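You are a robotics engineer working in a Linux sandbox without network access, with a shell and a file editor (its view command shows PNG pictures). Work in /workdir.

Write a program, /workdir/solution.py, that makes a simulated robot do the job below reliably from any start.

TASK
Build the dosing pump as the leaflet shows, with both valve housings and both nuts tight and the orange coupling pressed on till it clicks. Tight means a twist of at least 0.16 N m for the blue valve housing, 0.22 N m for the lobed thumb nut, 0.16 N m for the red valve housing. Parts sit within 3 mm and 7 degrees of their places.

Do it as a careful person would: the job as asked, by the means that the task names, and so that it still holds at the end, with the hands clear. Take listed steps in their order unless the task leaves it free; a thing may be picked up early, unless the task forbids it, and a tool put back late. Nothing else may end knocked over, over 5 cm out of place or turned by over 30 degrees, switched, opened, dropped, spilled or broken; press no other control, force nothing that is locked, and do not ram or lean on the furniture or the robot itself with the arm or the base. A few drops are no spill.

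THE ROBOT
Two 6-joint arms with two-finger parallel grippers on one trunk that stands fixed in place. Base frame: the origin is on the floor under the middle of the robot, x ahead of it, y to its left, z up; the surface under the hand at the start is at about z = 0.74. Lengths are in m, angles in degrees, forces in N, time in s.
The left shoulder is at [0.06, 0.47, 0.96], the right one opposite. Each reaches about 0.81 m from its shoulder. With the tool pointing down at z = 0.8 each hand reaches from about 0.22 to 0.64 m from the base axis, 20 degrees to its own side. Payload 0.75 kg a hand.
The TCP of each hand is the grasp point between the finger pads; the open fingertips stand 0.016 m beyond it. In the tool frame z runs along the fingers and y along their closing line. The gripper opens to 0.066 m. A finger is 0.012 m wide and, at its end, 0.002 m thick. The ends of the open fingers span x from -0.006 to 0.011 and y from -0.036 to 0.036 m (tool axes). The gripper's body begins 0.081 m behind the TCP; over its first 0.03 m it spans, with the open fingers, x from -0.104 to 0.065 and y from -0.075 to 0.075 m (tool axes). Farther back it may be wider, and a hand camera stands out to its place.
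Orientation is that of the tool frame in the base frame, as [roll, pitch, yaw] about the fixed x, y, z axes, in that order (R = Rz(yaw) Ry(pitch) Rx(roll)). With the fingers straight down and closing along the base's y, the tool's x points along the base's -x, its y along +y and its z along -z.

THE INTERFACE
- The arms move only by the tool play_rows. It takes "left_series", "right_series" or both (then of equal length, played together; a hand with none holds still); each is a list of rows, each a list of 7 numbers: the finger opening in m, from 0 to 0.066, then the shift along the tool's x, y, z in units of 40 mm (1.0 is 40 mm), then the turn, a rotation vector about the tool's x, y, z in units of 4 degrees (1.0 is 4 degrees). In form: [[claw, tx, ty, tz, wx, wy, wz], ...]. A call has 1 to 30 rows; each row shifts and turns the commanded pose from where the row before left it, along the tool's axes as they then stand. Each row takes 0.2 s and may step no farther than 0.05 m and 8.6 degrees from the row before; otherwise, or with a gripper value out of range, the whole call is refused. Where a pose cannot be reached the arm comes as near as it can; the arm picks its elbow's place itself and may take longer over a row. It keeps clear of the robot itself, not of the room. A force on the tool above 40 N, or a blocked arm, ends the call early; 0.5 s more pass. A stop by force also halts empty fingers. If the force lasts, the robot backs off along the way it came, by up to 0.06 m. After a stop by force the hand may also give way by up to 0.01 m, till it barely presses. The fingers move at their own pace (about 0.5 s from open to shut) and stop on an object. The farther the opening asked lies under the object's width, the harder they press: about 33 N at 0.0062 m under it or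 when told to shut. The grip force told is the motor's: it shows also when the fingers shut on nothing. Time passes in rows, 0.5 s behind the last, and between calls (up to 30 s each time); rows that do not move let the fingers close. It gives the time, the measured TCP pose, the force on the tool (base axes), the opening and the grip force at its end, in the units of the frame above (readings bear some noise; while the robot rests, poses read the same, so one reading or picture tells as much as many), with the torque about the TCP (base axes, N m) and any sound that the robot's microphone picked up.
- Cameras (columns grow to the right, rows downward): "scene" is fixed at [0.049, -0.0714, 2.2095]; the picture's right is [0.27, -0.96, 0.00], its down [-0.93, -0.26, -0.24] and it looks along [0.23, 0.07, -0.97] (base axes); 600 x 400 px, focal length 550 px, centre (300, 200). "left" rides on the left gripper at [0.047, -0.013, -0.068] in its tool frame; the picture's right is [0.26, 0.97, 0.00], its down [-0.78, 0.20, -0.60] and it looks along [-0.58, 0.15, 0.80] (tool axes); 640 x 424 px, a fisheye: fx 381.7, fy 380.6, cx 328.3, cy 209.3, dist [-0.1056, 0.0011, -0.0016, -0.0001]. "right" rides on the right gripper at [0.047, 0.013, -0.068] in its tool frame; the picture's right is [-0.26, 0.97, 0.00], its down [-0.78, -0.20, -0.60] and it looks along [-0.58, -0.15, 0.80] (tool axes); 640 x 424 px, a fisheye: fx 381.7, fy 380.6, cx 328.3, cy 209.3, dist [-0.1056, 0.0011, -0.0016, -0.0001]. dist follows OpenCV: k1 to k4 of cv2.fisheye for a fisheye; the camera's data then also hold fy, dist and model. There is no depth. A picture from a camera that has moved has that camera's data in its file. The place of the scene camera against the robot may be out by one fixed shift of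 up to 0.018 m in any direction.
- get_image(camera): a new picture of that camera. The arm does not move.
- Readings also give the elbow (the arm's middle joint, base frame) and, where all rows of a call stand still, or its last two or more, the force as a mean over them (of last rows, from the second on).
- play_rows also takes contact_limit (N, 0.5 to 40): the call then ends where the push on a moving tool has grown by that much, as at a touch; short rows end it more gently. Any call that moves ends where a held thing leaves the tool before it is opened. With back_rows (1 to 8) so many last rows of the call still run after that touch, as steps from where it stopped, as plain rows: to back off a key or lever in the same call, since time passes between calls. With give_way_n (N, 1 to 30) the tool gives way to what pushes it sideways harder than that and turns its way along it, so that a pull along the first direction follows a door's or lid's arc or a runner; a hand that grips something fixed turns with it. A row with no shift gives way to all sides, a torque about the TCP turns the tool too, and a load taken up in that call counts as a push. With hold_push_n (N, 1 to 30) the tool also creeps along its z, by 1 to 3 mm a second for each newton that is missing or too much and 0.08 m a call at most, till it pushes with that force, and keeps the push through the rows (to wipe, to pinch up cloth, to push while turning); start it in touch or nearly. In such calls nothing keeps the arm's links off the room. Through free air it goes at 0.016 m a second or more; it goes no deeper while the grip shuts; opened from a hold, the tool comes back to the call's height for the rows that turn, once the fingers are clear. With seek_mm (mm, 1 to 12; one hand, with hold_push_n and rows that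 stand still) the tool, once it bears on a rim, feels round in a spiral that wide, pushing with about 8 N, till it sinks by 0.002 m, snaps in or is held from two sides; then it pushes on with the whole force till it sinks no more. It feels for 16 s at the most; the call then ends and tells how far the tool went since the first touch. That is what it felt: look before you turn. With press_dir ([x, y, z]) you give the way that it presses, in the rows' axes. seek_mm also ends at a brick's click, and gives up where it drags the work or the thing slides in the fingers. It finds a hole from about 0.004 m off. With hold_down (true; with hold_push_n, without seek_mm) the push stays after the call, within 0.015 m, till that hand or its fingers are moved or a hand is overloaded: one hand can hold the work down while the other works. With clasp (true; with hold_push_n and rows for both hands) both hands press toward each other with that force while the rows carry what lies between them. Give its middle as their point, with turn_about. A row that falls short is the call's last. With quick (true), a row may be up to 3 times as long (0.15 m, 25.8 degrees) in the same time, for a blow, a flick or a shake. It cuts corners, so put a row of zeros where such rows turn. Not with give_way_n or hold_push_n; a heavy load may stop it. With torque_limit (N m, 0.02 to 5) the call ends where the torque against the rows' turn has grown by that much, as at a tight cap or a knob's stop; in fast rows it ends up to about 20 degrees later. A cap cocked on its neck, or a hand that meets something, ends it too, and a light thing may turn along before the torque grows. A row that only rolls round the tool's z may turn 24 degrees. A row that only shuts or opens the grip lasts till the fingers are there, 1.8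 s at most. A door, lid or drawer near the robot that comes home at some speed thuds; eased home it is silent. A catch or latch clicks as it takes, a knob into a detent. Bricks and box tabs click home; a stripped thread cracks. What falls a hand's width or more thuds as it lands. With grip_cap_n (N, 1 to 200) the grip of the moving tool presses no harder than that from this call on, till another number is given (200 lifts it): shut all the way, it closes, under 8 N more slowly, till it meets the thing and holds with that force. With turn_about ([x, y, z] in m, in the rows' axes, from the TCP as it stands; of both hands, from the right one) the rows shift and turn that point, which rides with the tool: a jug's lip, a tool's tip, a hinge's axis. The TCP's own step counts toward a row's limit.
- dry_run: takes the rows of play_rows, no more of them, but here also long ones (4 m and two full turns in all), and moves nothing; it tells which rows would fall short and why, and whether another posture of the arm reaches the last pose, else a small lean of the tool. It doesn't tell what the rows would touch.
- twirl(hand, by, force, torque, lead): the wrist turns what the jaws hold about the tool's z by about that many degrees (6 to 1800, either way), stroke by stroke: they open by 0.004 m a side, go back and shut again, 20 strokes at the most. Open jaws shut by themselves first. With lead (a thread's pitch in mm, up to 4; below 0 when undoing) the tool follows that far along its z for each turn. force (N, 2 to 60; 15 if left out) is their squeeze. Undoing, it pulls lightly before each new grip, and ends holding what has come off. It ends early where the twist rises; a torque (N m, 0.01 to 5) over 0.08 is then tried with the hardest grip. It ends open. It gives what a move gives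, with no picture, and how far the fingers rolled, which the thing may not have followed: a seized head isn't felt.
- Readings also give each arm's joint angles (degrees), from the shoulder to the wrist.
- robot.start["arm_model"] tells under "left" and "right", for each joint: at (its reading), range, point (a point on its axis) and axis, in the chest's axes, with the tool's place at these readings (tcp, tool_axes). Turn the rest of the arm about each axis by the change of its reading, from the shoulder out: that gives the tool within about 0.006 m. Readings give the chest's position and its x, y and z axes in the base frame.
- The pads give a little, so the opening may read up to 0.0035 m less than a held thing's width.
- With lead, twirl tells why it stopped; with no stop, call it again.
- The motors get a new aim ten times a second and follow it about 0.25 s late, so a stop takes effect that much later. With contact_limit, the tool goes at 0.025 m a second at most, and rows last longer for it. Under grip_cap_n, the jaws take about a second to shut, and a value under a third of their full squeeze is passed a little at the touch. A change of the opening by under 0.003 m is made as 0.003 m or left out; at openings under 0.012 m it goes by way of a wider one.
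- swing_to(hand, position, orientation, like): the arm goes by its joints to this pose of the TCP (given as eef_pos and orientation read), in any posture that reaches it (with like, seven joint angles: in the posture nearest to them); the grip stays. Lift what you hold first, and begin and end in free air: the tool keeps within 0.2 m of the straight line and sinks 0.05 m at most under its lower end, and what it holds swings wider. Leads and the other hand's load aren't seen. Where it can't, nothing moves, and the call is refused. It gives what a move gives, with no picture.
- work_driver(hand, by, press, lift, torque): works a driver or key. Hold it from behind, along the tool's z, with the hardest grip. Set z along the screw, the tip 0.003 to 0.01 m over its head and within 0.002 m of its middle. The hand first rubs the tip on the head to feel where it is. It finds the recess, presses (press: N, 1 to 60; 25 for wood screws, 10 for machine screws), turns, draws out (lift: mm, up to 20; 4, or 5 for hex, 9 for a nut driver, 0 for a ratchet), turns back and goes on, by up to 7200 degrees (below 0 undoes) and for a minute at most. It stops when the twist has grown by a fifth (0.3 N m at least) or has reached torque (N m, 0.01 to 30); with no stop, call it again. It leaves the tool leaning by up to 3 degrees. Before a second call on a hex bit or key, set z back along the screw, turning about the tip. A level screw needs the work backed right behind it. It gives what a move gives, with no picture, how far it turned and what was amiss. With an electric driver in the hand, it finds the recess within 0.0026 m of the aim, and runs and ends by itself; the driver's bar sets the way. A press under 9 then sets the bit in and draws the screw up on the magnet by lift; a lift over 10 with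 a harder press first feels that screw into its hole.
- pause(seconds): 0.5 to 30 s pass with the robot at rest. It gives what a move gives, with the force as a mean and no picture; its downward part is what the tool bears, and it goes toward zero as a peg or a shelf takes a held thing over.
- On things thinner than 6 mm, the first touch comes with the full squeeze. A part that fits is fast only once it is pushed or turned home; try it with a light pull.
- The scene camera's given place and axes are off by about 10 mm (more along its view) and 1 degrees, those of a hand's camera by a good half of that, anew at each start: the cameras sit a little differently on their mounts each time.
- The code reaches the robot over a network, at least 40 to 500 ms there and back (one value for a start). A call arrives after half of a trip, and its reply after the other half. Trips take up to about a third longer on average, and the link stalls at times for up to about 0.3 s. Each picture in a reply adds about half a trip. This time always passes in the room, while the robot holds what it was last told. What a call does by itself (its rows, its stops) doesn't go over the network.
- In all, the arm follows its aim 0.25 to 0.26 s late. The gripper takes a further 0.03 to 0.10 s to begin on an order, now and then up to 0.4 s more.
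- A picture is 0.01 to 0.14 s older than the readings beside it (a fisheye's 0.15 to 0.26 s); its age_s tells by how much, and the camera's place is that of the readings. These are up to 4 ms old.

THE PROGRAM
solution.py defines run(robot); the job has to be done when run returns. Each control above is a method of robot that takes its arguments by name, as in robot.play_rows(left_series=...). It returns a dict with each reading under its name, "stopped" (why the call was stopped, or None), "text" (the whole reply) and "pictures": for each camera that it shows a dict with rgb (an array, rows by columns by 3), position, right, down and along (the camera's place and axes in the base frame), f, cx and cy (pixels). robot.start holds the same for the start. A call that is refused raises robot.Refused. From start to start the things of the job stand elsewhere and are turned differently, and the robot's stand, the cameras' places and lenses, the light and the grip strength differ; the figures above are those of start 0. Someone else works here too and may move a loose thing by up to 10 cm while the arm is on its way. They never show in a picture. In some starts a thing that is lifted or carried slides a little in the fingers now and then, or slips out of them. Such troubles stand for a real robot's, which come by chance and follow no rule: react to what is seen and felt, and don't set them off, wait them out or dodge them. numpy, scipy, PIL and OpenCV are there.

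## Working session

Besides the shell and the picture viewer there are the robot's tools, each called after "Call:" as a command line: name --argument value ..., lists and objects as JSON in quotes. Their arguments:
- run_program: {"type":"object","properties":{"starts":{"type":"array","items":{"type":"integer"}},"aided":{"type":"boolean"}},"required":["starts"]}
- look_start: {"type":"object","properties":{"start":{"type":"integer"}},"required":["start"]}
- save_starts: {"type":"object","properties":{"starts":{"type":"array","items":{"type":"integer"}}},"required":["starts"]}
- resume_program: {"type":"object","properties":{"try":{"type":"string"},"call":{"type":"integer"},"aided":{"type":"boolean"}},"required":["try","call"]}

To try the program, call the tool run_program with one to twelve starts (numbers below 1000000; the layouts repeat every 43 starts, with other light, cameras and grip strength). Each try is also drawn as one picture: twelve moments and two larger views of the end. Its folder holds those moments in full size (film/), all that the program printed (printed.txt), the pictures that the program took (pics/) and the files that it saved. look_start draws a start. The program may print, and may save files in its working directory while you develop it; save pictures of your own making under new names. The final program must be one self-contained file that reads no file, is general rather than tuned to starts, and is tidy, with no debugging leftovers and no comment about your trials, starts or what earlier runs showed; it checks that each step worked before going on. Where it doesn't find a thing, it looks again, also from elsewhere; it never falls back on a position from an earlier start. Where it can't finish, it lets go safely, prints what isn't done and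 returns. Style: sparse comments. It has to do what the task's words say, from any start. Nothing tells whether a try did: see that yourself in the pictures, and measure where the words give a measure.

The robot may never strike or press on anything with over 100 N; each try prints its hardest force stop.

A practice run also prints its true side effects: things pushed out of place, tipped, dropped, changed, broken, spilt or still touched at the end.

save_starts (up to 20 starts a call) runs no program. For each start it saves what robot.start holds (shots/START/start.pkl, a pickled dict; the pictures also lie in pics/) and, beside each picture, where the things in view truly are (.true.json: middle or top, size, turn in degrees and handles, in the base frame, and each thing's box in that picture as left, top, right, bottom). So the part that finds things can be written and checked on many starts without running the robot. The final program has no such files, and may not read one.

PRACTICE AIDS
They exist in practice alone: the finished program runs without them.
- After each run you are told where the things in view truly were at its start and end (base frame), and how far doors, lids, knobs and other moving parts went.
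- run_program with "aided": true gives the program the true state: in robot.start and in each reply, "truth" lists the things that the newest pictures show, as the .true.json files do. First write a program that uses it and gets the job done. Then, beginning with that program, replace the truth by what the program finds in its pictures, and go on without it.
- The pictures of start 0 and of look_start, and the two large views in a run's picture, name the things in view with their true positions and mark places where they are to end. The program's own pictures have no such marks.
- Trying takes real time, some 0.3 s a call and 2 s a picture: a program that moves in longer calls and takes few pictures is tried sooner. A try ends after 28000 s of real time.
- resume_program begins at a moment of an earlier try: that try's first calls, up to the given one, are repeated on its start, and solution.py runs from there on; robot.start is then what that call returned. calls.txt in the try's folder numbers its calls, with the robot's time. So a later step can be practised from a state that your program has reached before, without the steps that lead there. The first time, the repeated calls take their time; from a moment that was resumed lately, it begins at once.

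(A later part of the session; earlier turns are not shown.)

```bash
cd /workdir; cat src/g_plan.py src/f_room.py
```

```text
# ---------------------------------------------------------------- planning

SCREWED = ('blue', 'red', 'nut')
TILTS = np.arange(7) * 7.2 * DEG
AZIMUTHS = np.arange(-180, 180, 12) * DEG
SEAL_WALL, TIP = 19.9, np.array([4.5, 0, 16])
# kind: width where it is gripped, height of the pads above its foot, squeeze in N
GRIPS = {'seat': (24.4, 13.5, 25), 'ball': (16, 9, 12), 'cage': (24.2, 15, 16), 'blue': (41.5, 33, 25),
         'red': (41.5, 33, 25), 'seal': (5.3, 4, 15), 'barrel': (43, 58, 18), 'piston': (11.7, 102, 30),
         'gland': (23.6, 25, 25), 'yoke': (42.4, 5, 30), 'spacer': (20.2, 5.5, 40), 'nut': (33.6, 18, 40),
         'sleeve': (22, 12, 30), 'coupling': (22, 11, 33), 'boss': (33.4, 8.5, 33), 'web': (53, 5, 30)}


def plain(body):
    """The thing's pose, less the turn of a nut's lobes."""
    return frame(body.pose[:3, 3]) if body.kind == 'nut' and lean(body.pose) < 0.5 else body.pose


def pad(kind, pitch=0.0):
    """The middle of the grip in the tool's axes; for what is screwed it lies on the wrist's axis."""
    if kind == 'seal':
        return np.array([7.0 * (pitch >= 0), 0, 14])
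    if abs(pitch) > 45 * DEG and kind in SCREWED:
        return np.array([4.0, 0, 10])
    return np.array([0.5 if kind in SCREWED else 4.0 if pitch >= 0 else 1.5, 0, 12])


def gripping(kind, pitch, aside=0.0):
    """The tool's pose in a thing's own axes, with the fingers pitched against its axis."""
    axes, middle = pointing(np.pi / 2 * (kind == 'yoke'), pitch), pad(kind, pitch)
    below, height = (middle - PAD_CORNERS) @ axes[2], GRIPS[kind][1]
    if kind == 'piston' and abs(pitch) > 55 * DEG:
        height = 65
    elif abs(pitch) > 90 * DEG:
        height = min(height, SHAPES[kind].height - 2 + below.min())
    height = max(height, (9.5 if kind == 'seat' else 2) + below.max())
    return frame(np.array([0, aside, height]) - axes @ middle, axes)


def grasp_pose(body, azimuth, tilt):
    return frame(body.pose[:3, 3], rot_z(azimuth)) @ gripping(body.kind, tilt)


def grips_of(kind):
    """The pitches and offsets with which a thing may be gripped."""
    pitches = np.r_[np.arange(-25, 25) * 7.2, 46.8, 54] * DEG
    return list(product(pitches, (SEAL_WALL, -SEAL_WALL) if kind == 'seal' else (0,)))


def hover(kind, pose):
    """How far above the grasp the fingertips are well clear of the thing."""
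    shape, height = SHAPES[kind], max(GRIPS[kind][1], 6)
    return 26 + (shape.radius if is_lying(pose) else shape.height - height if pose[2, 2] > 0 else height)


def opening_for(kind, pose):
    """The fingers have to pass the gland's flange unless it stands upright."""
    width = 2 * SHAPES[kind].radius if kind == 'gland' and lean(pose) > 0.5 else GRIPS[kind][0]
    return min(width + (14 if kind == 'seal' else 20), OPEN)


def pose_cost(arm, T, room, points, rise):
    """How awkward it is to come down onto T from so far above."""
    if T[2, 2] > -0.35 or abs(T[2, 1]) > 0.45:
        return np.inf
    low = arm.solve(T)
    high = None if low is None else arm.solve(shifted(T, rise * UP))
    if high is None or apply(T, points)[:, 2].min() < TABLE + 1.5:
        return np.inf
    kept = room.clearance(T, points)
    if kept < 3 or fouls_stand(arm, low):
        return np.inf
    both = np.array([low, high]) / DEG
    tight = (np.maximum(45 - both[:, 2].min(), 0) / 12) ** 2 + (np.maximum(28 - both[:, 4].min(), 0) / 9) ** 2
    tight += (np.maximum(both[:, 4].max() - 108, 0) / 9) ** 2 + (np.maximum(abs(both[0, 5]) - 130, 0) / 25) ** 2
    return 22 / kept + tight + (abs(both[:, 3]).max() / 55) ** 2 + abs(both[0, 5]) / 250


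class Site:
    """A pose in which a thing is taken or set down; lift is how far above it the way is clear of all."""

    def __init__(self, kind, pose, room, lift=None, shunned=()):
        self.kind, self.pose, self.room, self.shunned, self.on_base = kind, pose, room, shunned, lift is not None
        self.rise = lift + 22 if self.on_base else hover(kind, pose)
        self.points = hand_points(GRIPS[kind][0] + 8 if self.on_base else opening_for(kind, pose))
        self.tables = {}

    def among(self, room):
        site = copy(self)
        site.room, site.tables = room, {}
        return site

    def best(self, arm, grip):
        """The cost and the best way round, for a tool that lies at grip in the thing's axes."""
        spins = (0, np.pi) if self.kind in ('yoke', 'web') else AZIMUTHS
        tools = [self.pose @ frame(R=rot_z(spin)) @ grip for spin in spins]
        costs = np.array([pose_cost(arm, T, self.room, self.points, self.rise) for T in tools])
        for other, axes in self.shunned:
            costs += [3 * (other is arm and length(rotvec(T[:3, :3] @ axes.T)) < 0.6) for T in tools]
        if self.on_base and self.kind in SCREWED:
            ahead = np.array([np.roll(costs, k) for k in range(12)])
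            costs = ahead[:5].max(0) + 0.25 * (np.maximum.accumulate(ahead) > 12).sum(0)
        T = tools[costs.argmin()]
        slant = ((np.pi - lean(T)) / (40 * DEG)) ** 2 + (T[2, 1] / 0.3) ** 2 + (max(T[2, 0], 0) / 0.4) ** 2
        return costs.min() + slant, spins[costs.argmin()]

    def table(self, arm):
        """The cost and the best way round for each grip."""
        if arm not in self.tables:
            self.tables[arm] = np.array([self.best(arm, gripping(self.kind, *grip)) for grip in grips_of(self.kind)])
        return self.tables[arm]

    def ease(self, arms):
        """The cost of the best grip, or of the first that is good enough."""
        least = np.inf
        for grip, arm in product(sorted(grips_of(self.kind), key=lambda grip: abs(grip[0] - 0.2)), arms):
            least = min(least, self.best(arm, gripping(self.kind, *grip))[0])
            if least < 9:
                break
        return least

    def scarcity(self, arms):
        """A cost that is the higher, the fewer grips will do."""
        return 60 / (sum((self.table(arm)[:, 0] < 20).sum() for arm in arms) + 0.5)


class Move:
    """The best arm and grip to bring a thing from one site to another."""

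    def __init__(self, arms, start, site):
        costs = np.array([start.table(arm)[:, 0] + (1.5 if site.on_base else 1) * site.table(arm)[:, 0] for arm in arms])
        a, k = np.unravel_index(costs.argmin(), costs.shape)
        self.cost, self.arm, self.site = costs[a, k], arms[a], site
        pitch, aside = grips_of(site.kind)[k]
        self.grip = frame(R=rot_z(start.table(self.arm)[k, 1])) @ gripping(site.kind, pitch, aside)
        self.pad = pad(site.kind, pitch)


def free_spots(room, body, toward, sides):
    """Open places on the bench that suit the arms on these sides and the way on toward a point."""
    space = cv2.distanceTransform(np.uint8(room.maps[0] == TABLE), cv2.DIST_L2, 5) * CELL - body.shape.radius
    P = np.mgrid[230:640:8, -420:421:8].reshape(2, -1).T.astype(float)
    P = P[space[cell(P)] > 16]
    cost = 60 / np.minimum(space[cell(P)], 60) + length(P - toward[:2]) / 400
    for side in sides:
        cost += (np.maximum(length(P - [60, np.copysign(470, side)]) - 470, 0) / 70) ** 2
    spots = []
    for p in P[np.argsort(cost)]:
        if all(length(p - other) > 60 for other in spots):
            spots.append(p)
            yield p


def open_sites(room, body, toward, sides):
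    """Groups of sites on the bench: the best to stand the thing at, some to lay it at, and more to stand it at."""
    spots = list(islice(free_spots(room, body, toward, sides), 17))
    yaws = np.arange(0, 180, 45 if body.kind == 'yoke' else 180) * DEG
    best, more = ([Site(body.kind, standing(p, yaw), room) for p in group for yaw in yaws] for group in (spots[:5], spots[5:]))
    laid = [Site(body.kind, lying(body.kind, p, yaw * DEG), room) for p in spots[:3] for yaw in range(0, 360, 45)]
    return best, laid * bool(lean(body.pose) > 0.5), more


def first_move(arms, body, start, goal, room, direct=True):
    """The first of the moves that bring a thing to the goal, by way of open places in the room if need be."""
    best = Move(arms, start, goal)
    if direct and best.cost < 14:
        return best
    options, onward = [best] * direct, {goal: 0}
    for sites in open_sites(room, body, goal.pose[:3, 3], (body.middle[1], goal.pose[1, 3])):
        for site in sites + sites:
            onward[site] = min(Move(arms, site, to).cost * (1 if to is goal else 0.5) + cost + 5
                               for to, cost in onward.items() if to is not site)
        for site in sites:
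            options.append(Move(arms, start, site))
            options[-1].cost = options[-1].cost / 2 + min(onward[site], np.inf if direct else 60)
        if min((move.cost for move in options), default=np.inf) < (27 if lean(body.pose) > 0.5 else np.inf):
            break
    return min((move for move in options if move.cost < np.inf), key=lambda move: move.cost, default=None)


def turnable(arm, body, tilt, room, azimuths):
    """The elbow's bend at each azimuth of the hand on a thing, or 0 where the hand cannot work."""
    points, bends = hand_points(GRIPS[body.kind][0] + 9), []
    for T in (grasp_pose(body, azimuth, tilt) for azimuth in azimuths):
        q = arm.solve(T)
        bends.append(q[2] if pose_cost(arm, T, room, points, 20) < 12 and q[1] < 63 * DEG and q[2] > 32 * DEG else 0)
    return np.array(bends)


def first_stroke(arm, body, room):
    """How far the hand can turn the thing on from the grip it has."""
    free = turnable(arm, body, arm.tilt, room, arm.azimuth - np.arange(5, 200, 5) * DEG) > 0
    return max(np.cumprod(free).sum(), 8) * 5 * DEG


def strokes(arms, body, room):
    """The arms, tilts, first azimuths and angles with which the thing can be turned in one grip, best first."""
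    found = []
    for arm in arms:
        around = heading(body.middle - arm.shoulder) + np.arange(120, -121, -5) * DEG
        for tilt in TILTS:
            bends = turnable(arm, body, tilt, room, around)
            runs, count = ndimage.label(bends)
            for run in (np.flatnonzero(runs == k + 1) for k in range(count)):
                steps, stretched = run[-1] + 1 - run, np.maximum(50 * DEG - bends[run], 0)
                worth = np.minimum(steps, 30 + steps / 4) / (1 + (tilt / (22 * DEG)) ** 2) / (1 + (stretched / (8 * DEG)) ** 2)
                first = around[run[worth.argmax()]]
                found.append((worth.max(), arm, tilt, first, first - around[run[-1]]))
    return [f[1:] for f in sorted(found, key=front, reverse=True) if f[4] > 15 * DEG]


def press_pose(body, azimuth, tilt):
    """The shut fingertips on the thing's top."""
    axes = pointing(azimuth, tilt)
    return frame(apply(body.pose, body.shape.height * UP) - axes @ TIP, axes)


def best_press(arms, body, room):
    points = hand_points(0)
    cost, arm, way = min(((pose_cost(arm, press_pose(body, *way), room, points, 20) + (way[1] / (8 * DEG)) ** 2, arm, way)
                          for arm in arms for way in product(AZIMUTHS, TILTS[:5])), key=lambda c: c[0])
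    if cost == np.inf:
        raise Trouble(f'no way to press on the {NAMES[body.kind]}')
    return arm, way


# ---------------------------------------------------------------- room for the hand

CELL, CORNER, CELLS = 2.0, np.array([60.0, -780.0]), (430, 780)
PLATFORM, PEDESTAL = np.array([174.0, 0, 865.0]), 108.0
MARGINS = (1, 3, 5, 8, 12, 18)


def block(xs, ys, zs, step=6.0):
    grid = np.meshgrid(*[np.linspace(a, b, int((b - a) / step) + 2) for a, b in (xs, ys, zs)])
    P = np.stack(grid, -1).reshape(-1, 3)
    return P[((P == P.min(0)) | (P == P.max(0))).any(1)]


PAD_CORNERS = np.array([[-6, 0, 16], [11, 0, 16]])
HAND_POINTS = np.vstack([block((-37, 30), (-75, 75), (-111, -81)), block((-104, -37), (-20, 20), (-111, -86)),
                         block((30, 65), (-25, 25), (-105, -70)), block((-42, 42), (-45, 45), (-220, -111), 9)])
FINGER_POINTS = np.vstack([(piece[:4] + (piece[4:8] - piece[:4]) * t).T @ [(1 - a) * (1 - b), (1 - a) * b, a * (1 - b), a * b]
                           for piece in (FINGER[0], FINGER[1][[0, 1, 2, 3, 8, 9, 10, 11]], FINGER[1][8:])
                           for t in np.linspace(0, 1, 13)
                           for a in np.linspace(0, 1, 7) for b in np.linspace(0, 1, 3)] + [PAD_CORNERS])


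def hand_points(opening):
    return np.vstack([HAND_POINTS, on_finger(FINGER_POINTS, 1, opening), on_finger(FINGER_POINTS, -1, opening)])


def fouls_stand(arm, q):
    """Whether the robot, which goes by its readings, might refuse these for coming too near its own stand."""
    P = apply(arm.motor_pose(q), HAND_POINTS) - [6, 0, 10]
    if P[:, 0].min() > PLATFORM[0]:
        return False
    by_pedestal = (length((P - arm.shoulder)[:, :2]) < PEDESTAL) & (P[:, 2] < arm.shoulder[2])
    return (by_pedestal | (P[:, 0] < PLATFORM[0]) & (P[:, 2] < PLATFORM[2])).any()


def cell(P):
    i = ((P[..., :2] - CORNER) / CELL + 0.5).astype(int)
    return np.clip(i[..., 0], 0, CELLS[0] - 1), np.clip(i[..., 1], 0, CELLS[1] - 1)


def disc(radius):
    return cv2.getStructuringElement(cv2.MORPH_ELLIPSE, (2 * int(round(radius / CELL)) + 1,) * 2)


def stamp(heights, body):
    for prism in body.shape.prisms:
        P = apply(body.pose, prism.corners)
        mask = np.zeros(CELLS, np.uint8)
        cv2.fillConvexPoly(mask, cv2.convexHull(np.int32((P[:, :2] - CORNER)[:, ::-1] / CELL * 8)), 1, shift=3)
        heights[mask > 0] = np.maximum(heights[mask > 0], P[:, 2].max())


def bare_mat(views):
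    P = np.dstack([*(np.mgrid[:CELLS[0], :CELLS[1]] * CELL + CORNER[:, None, None]), np.full(CELLS, TABLE)])
    seen, bare = np.zeros(CELLS), np.zeros(CELLS)
    for view in views:
        uv = view.project(P)
        clear = view.within(uv) & ~view.pick(view.hidden, uv)
        seen += clear
        bare += clear & view.pick(view.colour['mat'], uv)
    return (bare > 0) & (bare >= 0.2 * seen)


def clutter(mat, bodies):
    """Heights for what covers the mat besides the parts: low for small things, a steep wall for large ones."""
    parts = np.zeros(CELLS, np.float32)
    for body in bodies:
        stamp(parts, body)
    on_bench = np.maximum.accumulate(cv2.morphologyEx(np.uint8(mat), cv2.MORPH_OPEN, disc(8)), 0) > 0
    covered = np.uint8(on_bench & ~mat & (cv2.dilate(parts, disc(8)) == 0))
    wall = cv2.distanceTransform(cv2.morphologyEx(covered, cv2.MORPH_OPEN, disc(30)), cv2.DIST_L2, 5) * CELL
    ground = np.float32(TABLE + np.minimum(4 * wall, 260) + 6 * cv2.morphologyEx(covered, cv2.MORPH_OPEN, disc(4)))
    ground[~on_bench] = TABLE - 1
    ground[:cell(PLATFORM)[0]] = PLATFORM[2]
    return ground


class Room:
    """A height map of all that stands on the bench, widened by each of the margins."""

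    def __init__(self, ground, bodies):
        heights = ground.copy()
        for body in bodies:
            stamp(heights, body)
        self.maps = [cv2.dilate(heights, disc(margin)) for margin in MARGINS]

    def clearance(self, T, points):
        """The widest margin that the hand keeps; close to the fingertips less is asked for underneath."""
        P = apply(T, points)
        at, leeway = cell(P), 0.25 * (16 - points[:, 2])
        kept = 0
        for margin, heights in zip(MARGINS, self.maps):
            if (P[:, 2] - heights[at] < np.minimum(margin, leeway)).any():
                break
            kept = margin
        return kept

    def meets(self, bodies):
        """Whether any of these things would stand on, or close by, something in the room."""
        heights = np.zeros(CELLS, np.float32)
        for body in bodies:
            stamp(heights, body)
        return (self.maps[2][heights > 0] > TABLE).any()

    def passable(self, arm, path, points):
        for a, b in zip(path, path[1:]):
            for q in np.linspace(a, b, int(abs(b - a).max() / (1.5 * DEG)) + 2):
                P = apply(arm.true_at(q), points)
                if (P[:, 2] < self.maps[-2][cell(P)] + 14).any():
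                    return False
        return True

    def rising(self, arm, T, points):
        """Joint readings above T, step by step; at the end of its reach the hand leans as it rises."""
        out, axis = [], rot_z(heading(T[:3, 3] - arm.shoulder))[:, 1]
        for _ in range(12):
            for angle in (0, -4, 4, -8, 8, -12):
                above = frame(T[:3, 3] + 20 * UP, rot(angle * DEG * axis) @ T[:3, :3])
                q = arm.solve(above)
                if q is not None and (angle == 0 or self.clearance(above, points) > 3):
                    break
            else:
                break
            T = above
            out.append(q)
        return out

    def route(self, arm, goal, points):
        """Joint readings that lead up and across, and those that lead down from there onto the goal."""
        end = arm.solve(goal)
        if end is None:
            raise Trouble('a place is out of reach')
        up, down = ([q] + self.rising(arm, T, points) for q, T in ((arm.joints, arm.pose), (end, goal)))
        home, choices = arm.home(), []
        for i in range(len(up)):
            for j in range(len(down)):
                if self.passable(arm, [up[i]] * 2, points) and self.passable(arm, [down[j]] * 2, points):
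                    choices.append((i, j))
        for pull in (0, 0.25, 0.5, 1):
            for i, j in sorted(choices, key=lambda c: sum(c) + 0.1 * abs(c[0] - c[1]))[::2]:
                drawn = [q + pull * (home - q) * [0, 1, 1, 0, 0, 0] for q in (up[i], down[j])] if pull else []
                over, rest = up[1:i + 1][::-2][::-1] + drawn + [down[j]], (down[j:0:-2] + [end])[1:]
                if self.passable(arm, [up[i], *drawn, down[j]], points):
                    if arm.allows(over + rest):
                        return over, rest
                    break
        raise Trouble('no free way for the hand')
```

```bash
cd /workdir; cat src/d_arm.py
```

```text
# ---------------------------------------------------------------- arms

UPPER_ARM, FOREARM, HAND = np.array([59.55, 0, 300.0]), 300.0, 200.0
JOINT_LOW = np.array([-170, -95, 20, -150, 12, -168]) * DEG
JOINT_HIGH = np.array([170, 67.5, 165, 150, 122, 168]) * DEG
FRICTION = np.array([0.12, 1.0, 0.4, 0.1, 0.2, 0.15]) * DEG
STIR = np.array([0.05, 0.1, 0.13, 0.2, 0.15, 0.2]) * DEG
# How far the camera's mount, the joints' zeros and the arm's foot may be off.
ARM_DOUBT = np.r_[spread(7, 0.5), np.array([0.6, 0.6, 0.6, 1.5, 1.5, 3]) * DEG, spread(5, 0.5)]
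OPEN, SHOULDER = 66.0, np.eye(6)[1]
# How far the shoulder gives way for each mm that the arm reaches out.
SAG = 0.003 * DEG * SHOULDER
# The joints' stiffness in N mm per radian, and that of the whole arm against an upward push in N per mm.
JOINT_SPRING, STIFFNESS = np.array([140, 200, 300, 100, 160, 100]) * 1e3, 0.7


class Arm:
    def __init__(self, robot, name):
        self.robot, self.name = robot, name
        self.side = 1 if name == 'left' else -1
        start = robot.start
        self.shoulder = (np.array(start['arm_model'][name]['point'][1]) + start['chest position']) * 1000
        self.error, self.calibrated, self.mount = np.zeros(18), False, None
        self.lag = np.zeros(6)
        self.asked, self.held, self.grasp, self.first_grasp, self.traced, self.seen = OPEN, None, None, None, None, 0.0
        self.note(start)

    def note(self, reply):
        self.reply = reply
        axes = Rotation.from_euler('xyz', reply[self.name + '_orientation'], degrees=True).as_matrix()
        self.read = frame(np.array(reply[self.name + '_eef_pos']) * 1000, axes)
        signs = np.array([-self.side, 1, 1, -self.side, 1, -self.side])
        self.joints = np.array(reply[self.name + '_joint angles'])[[0, 1, 3, 4, 5, 6]] * signs * DEG
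        fine = self.motor_joints(self.read)
        if fine is not None and abs(fine - self.joints).max() < 0.3 * DEG:
            self.joints = fine
        self.opening = reply[self.name + '_grip_width'] * 1000
        self.force, self.moment = np.array(reply[self.name + '_wrist_force']), np.array(reply[self.name + '_moment'])
        return reply

    @property
    def pose(self):
        return self.true_pose(self.read, self.joints)

    @property
    def azimuth(self):
        return wrap(heading(self.pose[:, 1]) - np.pi / 2)

    @property
    def tilt(self):
        along = rot_z(-self.azimuth) @ self.pose[:3, 2]
        return np.arctan2(along[0], -along[2])

    # Kinematics: motor_ is what the readings say, true_ has the calibration applied.

    def chain(self, q):
        turret = rot_z(q[0])
        forearm = turret @ rot_y(q[1] + q[2])
        rolled = forearm @ rot_z(q[3])
        tool = rolled @ rot_y(q[4]) @ rot_z(q[5])
        elbow = self.shoulder + turret @ rot_y(q[1]) @ UPPER_ARM
        wrist = elbow + FOREARM * forearm[:, 2]
        points = np.array([self.shoulder, self.shoulder, elbow, wrist, wrist, wrist])
        axes = np.array([UP, turret[:, 1], turret[:, 1], forearm[:, 2], rolled[:, 1], tool[:, 2]])
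        return frame(wrist + HAND * tool[:, 2], tool), points, axes

    def motor_pose(self, q):
        return self.chain(q)[0]

    def motor_joints(self, T):
        w = T[:3, 3] - HAND * T[:3, 2] - self.shoulder
        upper, kink = length(UPPER_ARM), np.arctan2(UPPER_ARM[0], UPPER_ARM[2])
        c = (w @ w - upper ** 2 - FOREARM ** 2) / (2 * upper * FOREARM)
        if abs(c) > 1:
            return None
        bend = np.arccos(c)
        lift = np.arctan2(length(w[:2]), w[2]) - np.arctan2(FOREARM * np.sin(bend), upper + FOREARM * c)
        M = (rot_z(heading(w)) @ rot_y(lift + bend)).T @ T[:3, :3]
        return np.array([heading(w), lift - kink, bend + kink, heading(M[:, 2]), lean(M), np.arctan2(M[2, 1], -M[2, 0])])

    def jacobian(self, q, point):
        _, points, axes = self.chain(q)
        return np.hstack([cross(axes, point - points), axes]).T

    def foot(self):
        return nudged(frame(self.shoulder), self.error[12:]) @ frame(-self.shoulder)

    def camera(self):
        return nudged(self.mount, self.error[:6])

    def true_at(self, q):
        return self.foot() @ self.motor_pose(q + self.error[6:12])

    def true_pose(self, read, q):
        return self.true_at(q) @ inv(self.motor_pose(q)) @ read

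    def camera_slopes(self, view):
        """How the camera of this view moves with each of the errors."""
        error, slopes = self.error, []
        for step in np.eye(18) * 1e-4:
            self.error = error + step
            slopes.append(gap(view.pose, self.true_pose(view.read, view.joints) @ self.camera()) / 1e-4)
        self.error = error
        return np.array(slopes).T

    def solve(self, T):
        """The joint readings at which the tool truly is at T, or None."""
        q = self.motor_joints(inv(self.foot()) @ T)
        if q is None:
            return None
        q = q - self.error[6:12]
        return q if (q > JOINT_LOW).all() and (q < JOINT_HIGH).all() else None

    # Motion. A joint moves only once its command leads it by its friction; lag is that lead.

    def reach(self, q):
        return length((self.motor_pose(q)[:3, 3] - self.shoulder)[:2])

    def band(self, q):
        return FRICTION * np.r_[1, np.clip(0.25 + self.reach(q) / 620, 0.6, 1.25), 1, 1, 1, 1]

    def series(self, poses):
        steps = [inv(A) @ B for A, B in zip(poses, poses[1:])]
        return {self.name + '_series': [
            [self.asked / 1000, *(s[:3, 3] / 40).tolist(), *(rotvec(s[:3, :3]) / DEG / 4).tolist()] for s in steps]}

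    def rows(self, poses, **options):
        for i in range(0, len(poses) - 1, 30):
            try:
                self.note(self.robot.play_rows(**self.series(poses[i:i + 31]), **options))
            except self.robot.Refused as refusal:
                raise Trouble(f'a move was refused ({refusal})') from None
            if self.reply['stopped'] or 'out of reach' in self.reply['text']:
                return False
        return True

    def allows(self, path):
        """Whether the robot would follow these joint readings without meeting itself."""
        path = np.array([self.joints, *path])
        along = np.r_[0, np.cumsum(abs(np.diff(path, axis=0)).max(1) + 1e-6)]
        poses = [self.motor_pose(np.array([np.interp(s, along, q) for q in path.T])) for s in np.linspace(0, along[-1], 31)]
        try:
            return 'fall short' not in self.robot.dry_run(**self.series(poses))['text']
        except self.robot.Refused:
            return False

    def command(self, aims, speed=40.0, rest=0, **options):
        """Takes the command through these joint angles, speed mm a row at the most."""
        last = self.joints + self.lag
        poses = [self.motor_pose(last)]
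        for aim in aims:
            count = 1
            while True:
                part = [self.motor_pose(q) for q in np.linspace(last, aim, count + 1)]
                steps = np.array([gap(A, B) for A, B in zip(part, part[1:])])
                excess = max(length(steps[:, :3]).max() / speed, length(steps[:, 3:]).max() / (8.4 * DEG))
                if excess <= 1:
                    break
                count = int(count * excess) + 1
            poses += part[1:]
            last = aim
        done = self.rows(poses + poses[-1:] * rest, **options)
        self.lag = (last - self.joints) * done
        return done

    def settle_lag(self, before):
        """A joint that has moved since then is led by just its friction."""
        moved, band = self.joints - before, self.band(self.joints)
        stirred = abs(moved) > STIR * np.where(moved * self.lag < 0, 4, 1)
        self.lag = np.where(stirred, np.sign(moved) * band, np.clip(self.lag, -1.3 * band, 1.3 * band))

    def drive(self, path, free=True, **options):
        """Runs through these joint readings."""
        aims, lag, last = [], self.lag, self.joints
        for q in path:
            lag = np.where(abs(q - last) > 0.1 * DEG, np.sign(q - last) * self.band(q), lag)
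            aims.append(q + lag - SAG * (self.reach(q) - self.reach(self.joints)))
            last = q
        done = self.command(aims, **options)
        if done and free:
            self.lag = lag
        return done

    def step(self, miss, point, sink):
        """One small move: down by sink with the whole arm, and by miss mostly with the wrist."""
        care = np.r_[1, 1, 0.5, np.ones(3) * 0.5 / DEG]
        effort = np.array([0.7, 4, 3, 0.2, 0.2, 0.1]) / DEG / (1 + abs(sink))
        A = self.jacobian(self.joints, point) * care[:, None]
        fall = np.linalg.solve(A.T @ A + np.eye(6) * (0.03 / DEG) ** 2, A[2] * care[2] * -sink)
        move = fall + np.linalg.solve(A.T @ A + np.diag(effort ** 2), A.T @ (miss * care))
        if move[1] * fall[1] < 0:
            move[1] = 0
        way = np.sign(np.r_[move[0], fall[1], move[2:]])
        slack = np.maximum(0.7 * self.band(self.joints) - way * self.lag, 0)
        slack *= np.r_[0.5, 1, 0.7, 0.5, 0.5, 0.5] * np.minimum(abs(move) / (0.1 * DEG) + SHOULDER, 1)
        before = self.joints
        done = self.command([self.joints + self.lag + move + way * slack], speed=12)
        self.settle_lag(before)
        return done

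    def approach(self, goal, point, within=1.2):
        """Comes down onto the goal in shrinking steps, minding most the point given in the tool's axes."""
        lowest, pushed, waited = np.inf, 0.0, 0
        self.trace = []  #D
        for _ in range(30):
            here = self.pose
            miss = np.r_[apply(goal, point) - apply(here, point), gap(here, goal)[3:]]
            aside, above = length(miss[:2]), -miss[2]
            self.trace.append(np.r_[miss[:3], miss[3:] / DEG].round(1))  #D
            if above < -4:
                self.rise(6 - above)
                lowest = np.inf
                continue
            astray = aside > within * (1 + waited / 4) or length(miss[3:]) > 2 * DEG
            if above < 0.7 and not astray:
                break
            if above < lowest - 0.5:
                lowest, pushed = above, 0.0
            if pushed > (7 if self.held else 16) or (self.held and self.force[2] > 13) or aside > 40 or waited > 5:
                break
            sink = min(0.55 * above + 0.5, 30)
            if astray:
                sink = max(min(sink, 0.7 * above - 0.5 * aside), 0.05)
                waited += sink < 1
            pushed += sink
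            if not self.step(0.7 * miss * [1, 1, 0, 1, 1, 1], apply(here, point), sink):
                break
        note('  approach', len(self.trace), self.trace[-1], self.force)

    def rise(self, height):
        top = shifted(self.pose, height * UP)
        for _ in range(10):
            miss = gap(self.pose, top)
            if miss[2] < 4 or not self.step(0.6 * miss * [1, 1, 0, 1, 1, 1], self.pose[:3, 3], -min(miss[2], 35)):
                return

    def swing(self, centre, angle, first=None, **options):
        """Turns the tool on about the upright through centre as far as it reaches, on the circle of a first pose if given."""
        here = self.pose if first is None else swung(first, centre, heading(self.pose[:, 1]) - heading(first[:, 1]))
        angles = np.linspace(0, angle, int(abs(angle) / (8 * DEG)) + 2)[1:]
        path = list(takewhile(lambda q: q is not None, (self.solve(swung(here, centre, a)) for a in angles)))
        return bool(path) and self.drive(path, free=self.asked > 0, **options)

    def tow(self, shift):
        """Drags what the fingers hold along the bench, then takes the pull off."""
        goal = shifted(self.pose, shift)
        for _ in range(20):
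            miss = gap(self.pose, goal)
            aim = self.solve(nudged(self.pose, miss * min(0.6, 8 / length(miss[:3]))))
            if length(miss[:2]) < 4 or aim is None or not self.command([aim + self.lag], speed=6):
                break
        self.command([self.joints])

    def down(self):
        """Straight down in the axes of the commanded pose."""
        return self.motor_pose(self.joints + self.lag)[:3, :3].T @ -UP

    def press(self, force, rows=3, **options):
        """Lets the robot push straight down by feel, or pull up with a force below zero."""
        before, way = self.joints, (np.sign(force) * self.down()).tolist()
        self.rows([np.eye(4)] * (rows + 1), hold_push_n=abs(force), press_dir=way, **options)
        self.settle_lag(before)
        if 'now the measured one' in self.reply['text']:
            self.lag = np.zeros(6)

    def bear(self, force, point, speed=12):
        """Pushes hard and straight down with a point of the tool: each joint is led as far as its load asks."""
        missing = (self.force - force * UP) * [0.6, 0.6, 1]
        lead = self.jacobian(self.joints, apply(self.read, point))[:3].T @ missing / JOINT_SPRING
        return self.command([self.joints + self.lag + lead], speed=speed, rest=3)

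    def relax(self):
        """Takes the push off bit by bit, so that the hand neither drops nor jumps when it lets go."""
        ease, level = 0.5 * self.band(self.joints) * SHOULDER, self.pose[2, 3]
        for _ in range(5):
            excess = np.clip((self.force[2] - 3) / STIFFNESS, 0, 7)
            aim, lag = self.motor_joints(shifted(self.motor_pose(self.joints + self.lag), excess * UP)), self.lag
            if aim is None:
                return
            self.command([aim - ease])
            self.lag, ease = lag - ease, 0
            if self.force[2] < 6 or self.pose[2, 3] > level + 0.6:
                return

    def grip(self, opening, rows=1, **options):
        self.asked = float(np.clip(opening, 0, OPEN))
        before = self.joints
        self.rows([np.eye(4)] * (rows + 1), **options)
        self.lag = self.lag + before - self.joints

    def hold(self, body, tool):
        """Notes how the thing sits in the tool; the fingers centre what they grip from outside."""
        self.held, self.grasp = body, inv(tool) @ body.pose
        if body.kind != 'seal':
            aside, most = apply(self.grasp, GRIPS[body.kind][1] * UP)[1], 1.5 if body.kind == 'nut' else 0.5
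            self.grasp[1, 3] += np.clip(aside, -most, most) - aside

    def look(self):
        time.sleep(0.35)
        picture = self.robot.get_image(camera=self.name)['pictures'][self.name]
        if self.mount is None:
            self.mount = inv(self.read) @ camera_frame(picture)
        view = View(self, picture)
        if self.held:
            self.held.pose = view.tool @ self.grasp
        return view

    def home(self):
        return np.array([self.side * 15, -18, 112, 0, 86, 0]) * DEG

    def survey_poses(self, variant=0):
        """Views over this arm's half of the bench, with the wrist turned many ways."""
        dx, dy, turn = ((0, 0, 0), (-45, 40, 35), (25, -45, -30))[variant % 3]
        for x, y, z, azimuth, tilt, roll in (
                (240, 400, 975, 15, -14, 0), (250, 520, 975, 20, -12, 0), (430, 520, 975, -35, 0, 15),
                (500, 330, 975, 10, 12, -15), (450, 170, 975, -25, 15, 12), (390, 60, 965, -60, 5, -10),
                (270, 90, 975, 5, -12, 0), (300, 190, 975, -100, -5, 15), (330, 330, 975, -70, -15, -15),
                (400, 230, 965, 55, -5, 10)):
            axes = pointing(self.side * (azimuth + turn) * DEG, tilt * DEG) @ rot([self.side * roll * DEG, 0, 0])
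            T = frame((x + dx, self.side * (y + dy), z), axes)
            if self.solve(T) is not None:
                yield T
```

```bash
cd /workdir; cat dev/m_slip.py; cat dev/lg.sh; cat dev/rp.py; for s in 232 241 236 264 261; do echo "== $s"; dev/lg.sh 063_start$s 150 | grep "FORCED SLIP\|TROUBLE\|found\|Stopped" | head -24; done
```

```text
_rows,_pick=Arm.rows,Job.pick
SLIP=dict(due=False,n=0)
def pick(self,body,move):
    _pick(self,body,move)
    rng=np.random.default_rng(PX.n+int(abs(self.base.middle[0])*977)); SLIP['rng']=rng
    SLIP['due']=SLIP['n']<4 and rng.random()<(0.08 if body.kind in('seat','ball','cage') else 0.2)
def rows(self,poses,**options):
    if SLIP['due'] and self.held and len(poses)>5 and not options:
        SLIP['due']=False; SLIP['n']+=1
        k=int(SLIP['rng'].integers(1,min(len(poses)-3,10))); s=self.series(poses[:k+4])
        for row in s[self.name+'_series'][k:]: row[0]=min(self.opening+9,66)/1000
        self.note(self.robot.play_rows(**s)); self.grip(self.opening,rows=2); self.asked=0
        note('FORCED SLIP',self.held.kind,'row',k,'of',len(poses),(self.pose@self.grasp)[:3,3].round())
        return False
    return _rows(self,poses,**options)
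Arm.rows,Job.pick=rows,pick
#!/bin/bash
sed -e 's/.press_dir.: \[[^]]*\]//' -e 's/the commanded pose is now the measured one/REBASED/' -e 's/the \(left\|right\) tool went since the first touch/went/' -e 's/it sank and bears again, or is held from two sides/SANK/' -e 's/stopped in row \([0-9]*\) ([a-z]* hand)/stop\1/' -e 's/play_rows //' /workdir/runs/$1/log.txt | cut -c1-${2:-260}
# replays pictures of a run
from fake import *
import json,glob,os,sol
class Run:
    def __init__(s,name):
        s.dir=f'/workdir/runs/{name}'
        pics=sorted([p for p in glob.glob(s.dir+'/pics/*.png') if not p.split('/')[-1].startswith('000')],key=lambda p:int(p.split('/')[-1].split('_')[0]))
        tr=[json.loads(l) for l in open(s.dir+'/truth.jsonl')]
        s.pic={t[0]:p for p,t in zip(pics,tr)}; s.truth={t[0]:t[2] for t in tr}
        s.cks=sorted((pickle.load(open(p,'rb')) for p in glob.glob(s.dir+'/ck_*.pkl')),key=lambda d:d['n'])
        s.log=[l.rstrip('\n') for l in open(s.dir+'/log.txt')]
    def job(s,n,cls=Job):
        d=([c for c in s.cks if c['n']<=n] or s.cks[:1])[-1]; job=cls.__new__(cls); job.__dict__.update(pickle.loads(pickle.dumps(d['job']))); job.missed=[]; job.strays=[]; job.taken=[]; job.unsure=False
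        job.loose=[Body(*b[:2]) for b in d['loose']]; job.fitted=[Body(*b[:2]) for b in d['fitted']]; job.base=Body(*d['base'][:2]); job.arms=[]
        for st in d['arms']:
            a=Arm.__new__(Arm); a.__dict__.update(st); a.held=None; job.arms.append(a)
        return job
    def view(s,job,n,opening=66):
        p=s.pic[n]; pic=json.load(open(p[:-4]+'.json')); pic['rgb']=cv2.imread(p)[...,::-1].copy(); arm=job.arms['right' in p.split('/')[-1]]
        arm.read=camera_frame(pic)@inv(arm.mount); arm.joints=arm.motor_joints(arm.read); arm.opening=opening
        return View(arm,pic)
== 232
 294 TROUBLE the blue housing is not in its place
 308   found blue 1 [416. 148. 761.] score 0.70
 350 TROUBLE the blue housing is no longer there
 354   found blue 1 [516. 353. 765.] score 0.84
 564 TROUBLE the place for the red housing is not free
 602 FORCED SLIP red row 4 of 8 [377.  18. 774.]
 602 TROUBLE the arm was stopped on its way
 618   found red 1 [416.  60. 761.] score 0.72
1017 FORCED SLIP yoke row 5 of 25 [ 515. -174.  914.]
1017 TROUBLE the arm was stopped on its way
1035   found yoke 1 [ 524. -222.  745.] score 0.78
1360 FORCED SLIP nut row 6 of 24 [519. -33. 916.]
1360 TROUBLE the arm was stopped on its way
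1381   found nut 1 [621.   0. 757.] score 0.73
1390 TROUBLE no way to bring the nut to its place
1390 TROUBLE no way to bring the nut to its place
1390 TROUBLE no way to bring the nut to its place
1390 TROUBLE no way to bring the nut to its place
1390 TROUBLE no way to bring the nut to its place
1390 TROUBLE no way to bring the nut to its place
== 241
  48 TROUBLE the seat is no longer there
  52   found seat 1 [362. -59. 750.] score 0.86
 245 FORCED SLIP cage row 8 of 13 [534.  53. 825.]
 258 TROUBLE the cage is not in its place
 272   found cage 1 [568. 153. 752.] score 0.87
 793 FORCED SLIP piston row 3 of 16 [588. -20. 868.]
 794 TROUBLE the arm was stopped on its way
 807   found piston 1 [592. -28. 752.] score 0.66
 816 TROUBLE no way to bring the piston to its place
 816 TROUBLE no way to bring the piston to its place
 816 TROUBLE no way to bring the piston to its place
 816 TROUBLE no way to bring the piston to its place
 816 TROUBLE no way to bring the piston to its place
 816 TROUBLE no way to bring the piston to its place
== 236
  59 FORCED SLIP seat row 8 of 13 [386. 149. 798.]
  72 TROUBLE the seat is not in its place
  75   found seat 1 [378. 243. 750.] score 0.74
 195 FORCED SLIP ball row 4 of 19 [423. -30. 844.]
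 196 TROUBLE the arm was stopped on its way
 215   found ball 1 [ 656. -159.  748.] score 0.57
 218   found ball 2 [ 656. -159.  748.] score 0.57
 218 TROUBLE no way to bring the ball to its place
 218 TROUBLE no way to bring the ball to its place
 218 TROUBLE no way to bring the ball to its place
 218 TROUBLE no way to bring the ball to its place
 218 TROUBLE no way to bring the ball to its place
 218 TROUBLE no way to bring the ball to its place
== 264
 311 FORCED SLIP blue row 3 of 9 [429.  52. 853.]
 324 TROUBLE the blue housing is not in its place
 338   found blue 1 [479. 127. 761.] score 0.84
 391 FORCED SLIP blue row 6 of 24 [269. 154. 807.]
 391 TROUBLE the arm was stopped on its way
 410   found blue 1 [309. 132. 761.] score 0.83
 437 FORCED SLIP blue row 8 of 21 [278. 142. 787.]
 437 TROUBLE the arm was stopped on its way
 456   found blue 1 [326. 379. 765.] score 0.66
 465 TROUBLE no way to bring the blue housing to its place
 465 TROUBLE no way to bring the blue housing to its place
 465 TROUBLE no way to bring the blue housing to its place
 465 TROUBLE no way to bring the blue housing to its place
== 261
 712 FORCED SLIP gland row 1 of 13 [596. -18. 862.]
 713 TROUBLE the arm was stopped on its way
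 724   found gland 1 [613. -28. 759.] score 0.87
 882 FORCED SLIP nut row 6 of 15 [452. -68. 914.]
 883 TROUBLE the arm was stopped on its way
 906   found nut 1 [399. -27. 752.] score 0.73
 935 FORCED SLIP nut row 4 of 12 [449. -19. 918.]
 936 TROUBLE the arm was stopped on its way
 959   found nut 1 [405. -46. 755.] score 0.61
 987 TROUBLE the nut sits badly in the fingers
 988 TROUBLE no room to put the nut down
 989 TROUBLE no room to put the nut down
 990 TROUBLE no room to put the nut down
 991 TROUBLE no room to put the nut down
```

```bash
cd /workdir; ls runs | wc -l; ls runs | tail -75 | tr '\n' ' '; echo; grep -l "left the\|leaves the\|slipped" runs/*/log.txt | head -3; grep -h -o "stopped.\{0,120\}" runs/06[012]*/log.txt | sed 's/[0-9.]\+/N/g' | cut -c1-110 | sort | uniq -c | sort -rn | head -12
```

```text
215
049_start146 049_start147 049_start87 049_start91 049_start93 049_start99 050_start91 051_start91 052_start91 053_start20 053_start21 053_start22 053_start23 053_start24 053_start25 053_start26 053_start27 053_start28 053_start29 053_start30 053_start31 054_start23 055_start109 055_start117 055_start20 055_start64 055_start66 055_start67 055_start68 055_start70 055_start71 055_start72 055_start73 055_start74 056_start64 057_start66 058_start68 059_start71 060_start110 060_start111 060_start113 060_start114 060_start115 060_start136 060_start160 060_start172 060_start176 060_start182 060_start185 060_start190 061_start136 062_start216 062_start217 062_start218 062_start220 062_start221 062_start223 062_start224 062_start226 062_start227 062_start229 062_start230 062_start231 063_start232 063_start234 063_start235 063_start236 063_start237 063_start238 063_start241 063_start245 063_start258 063_start259 063_start261 063_start264 
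runs/022_start0/log.txt
runs/024_start0/log.txt
runs/034_start1/log.txt
     64 stopped in row N (right hand): the torque grew by the amount asked; the commanded pose is now the measured one
     52 stopped in row N (right hand): it sank and bears again, or is held from two sides; the commanded pose is now t
     37 stopped in row N (left hand): the torque grew by the amount asked; the commanded pose is now the measured one
     27 stopped in row N (right hand): the force on the tool passed its limit at N N (the readings are from after the 
     16 stopped in row N (left hand): it sank and bears again, or is held from two sides; the commanded pose is now th
      6 stopped in row N (left hand): the force on the tool passed its limit at N N (the readings are from after the s
      4 stopped in row N (right hand): the held thing left the tool; the commanded pose is now the measured one
      3 stopped on its way
      1 stopped in row N (left hand): the held thing left the tool; the commanded pose is now the measured one
```

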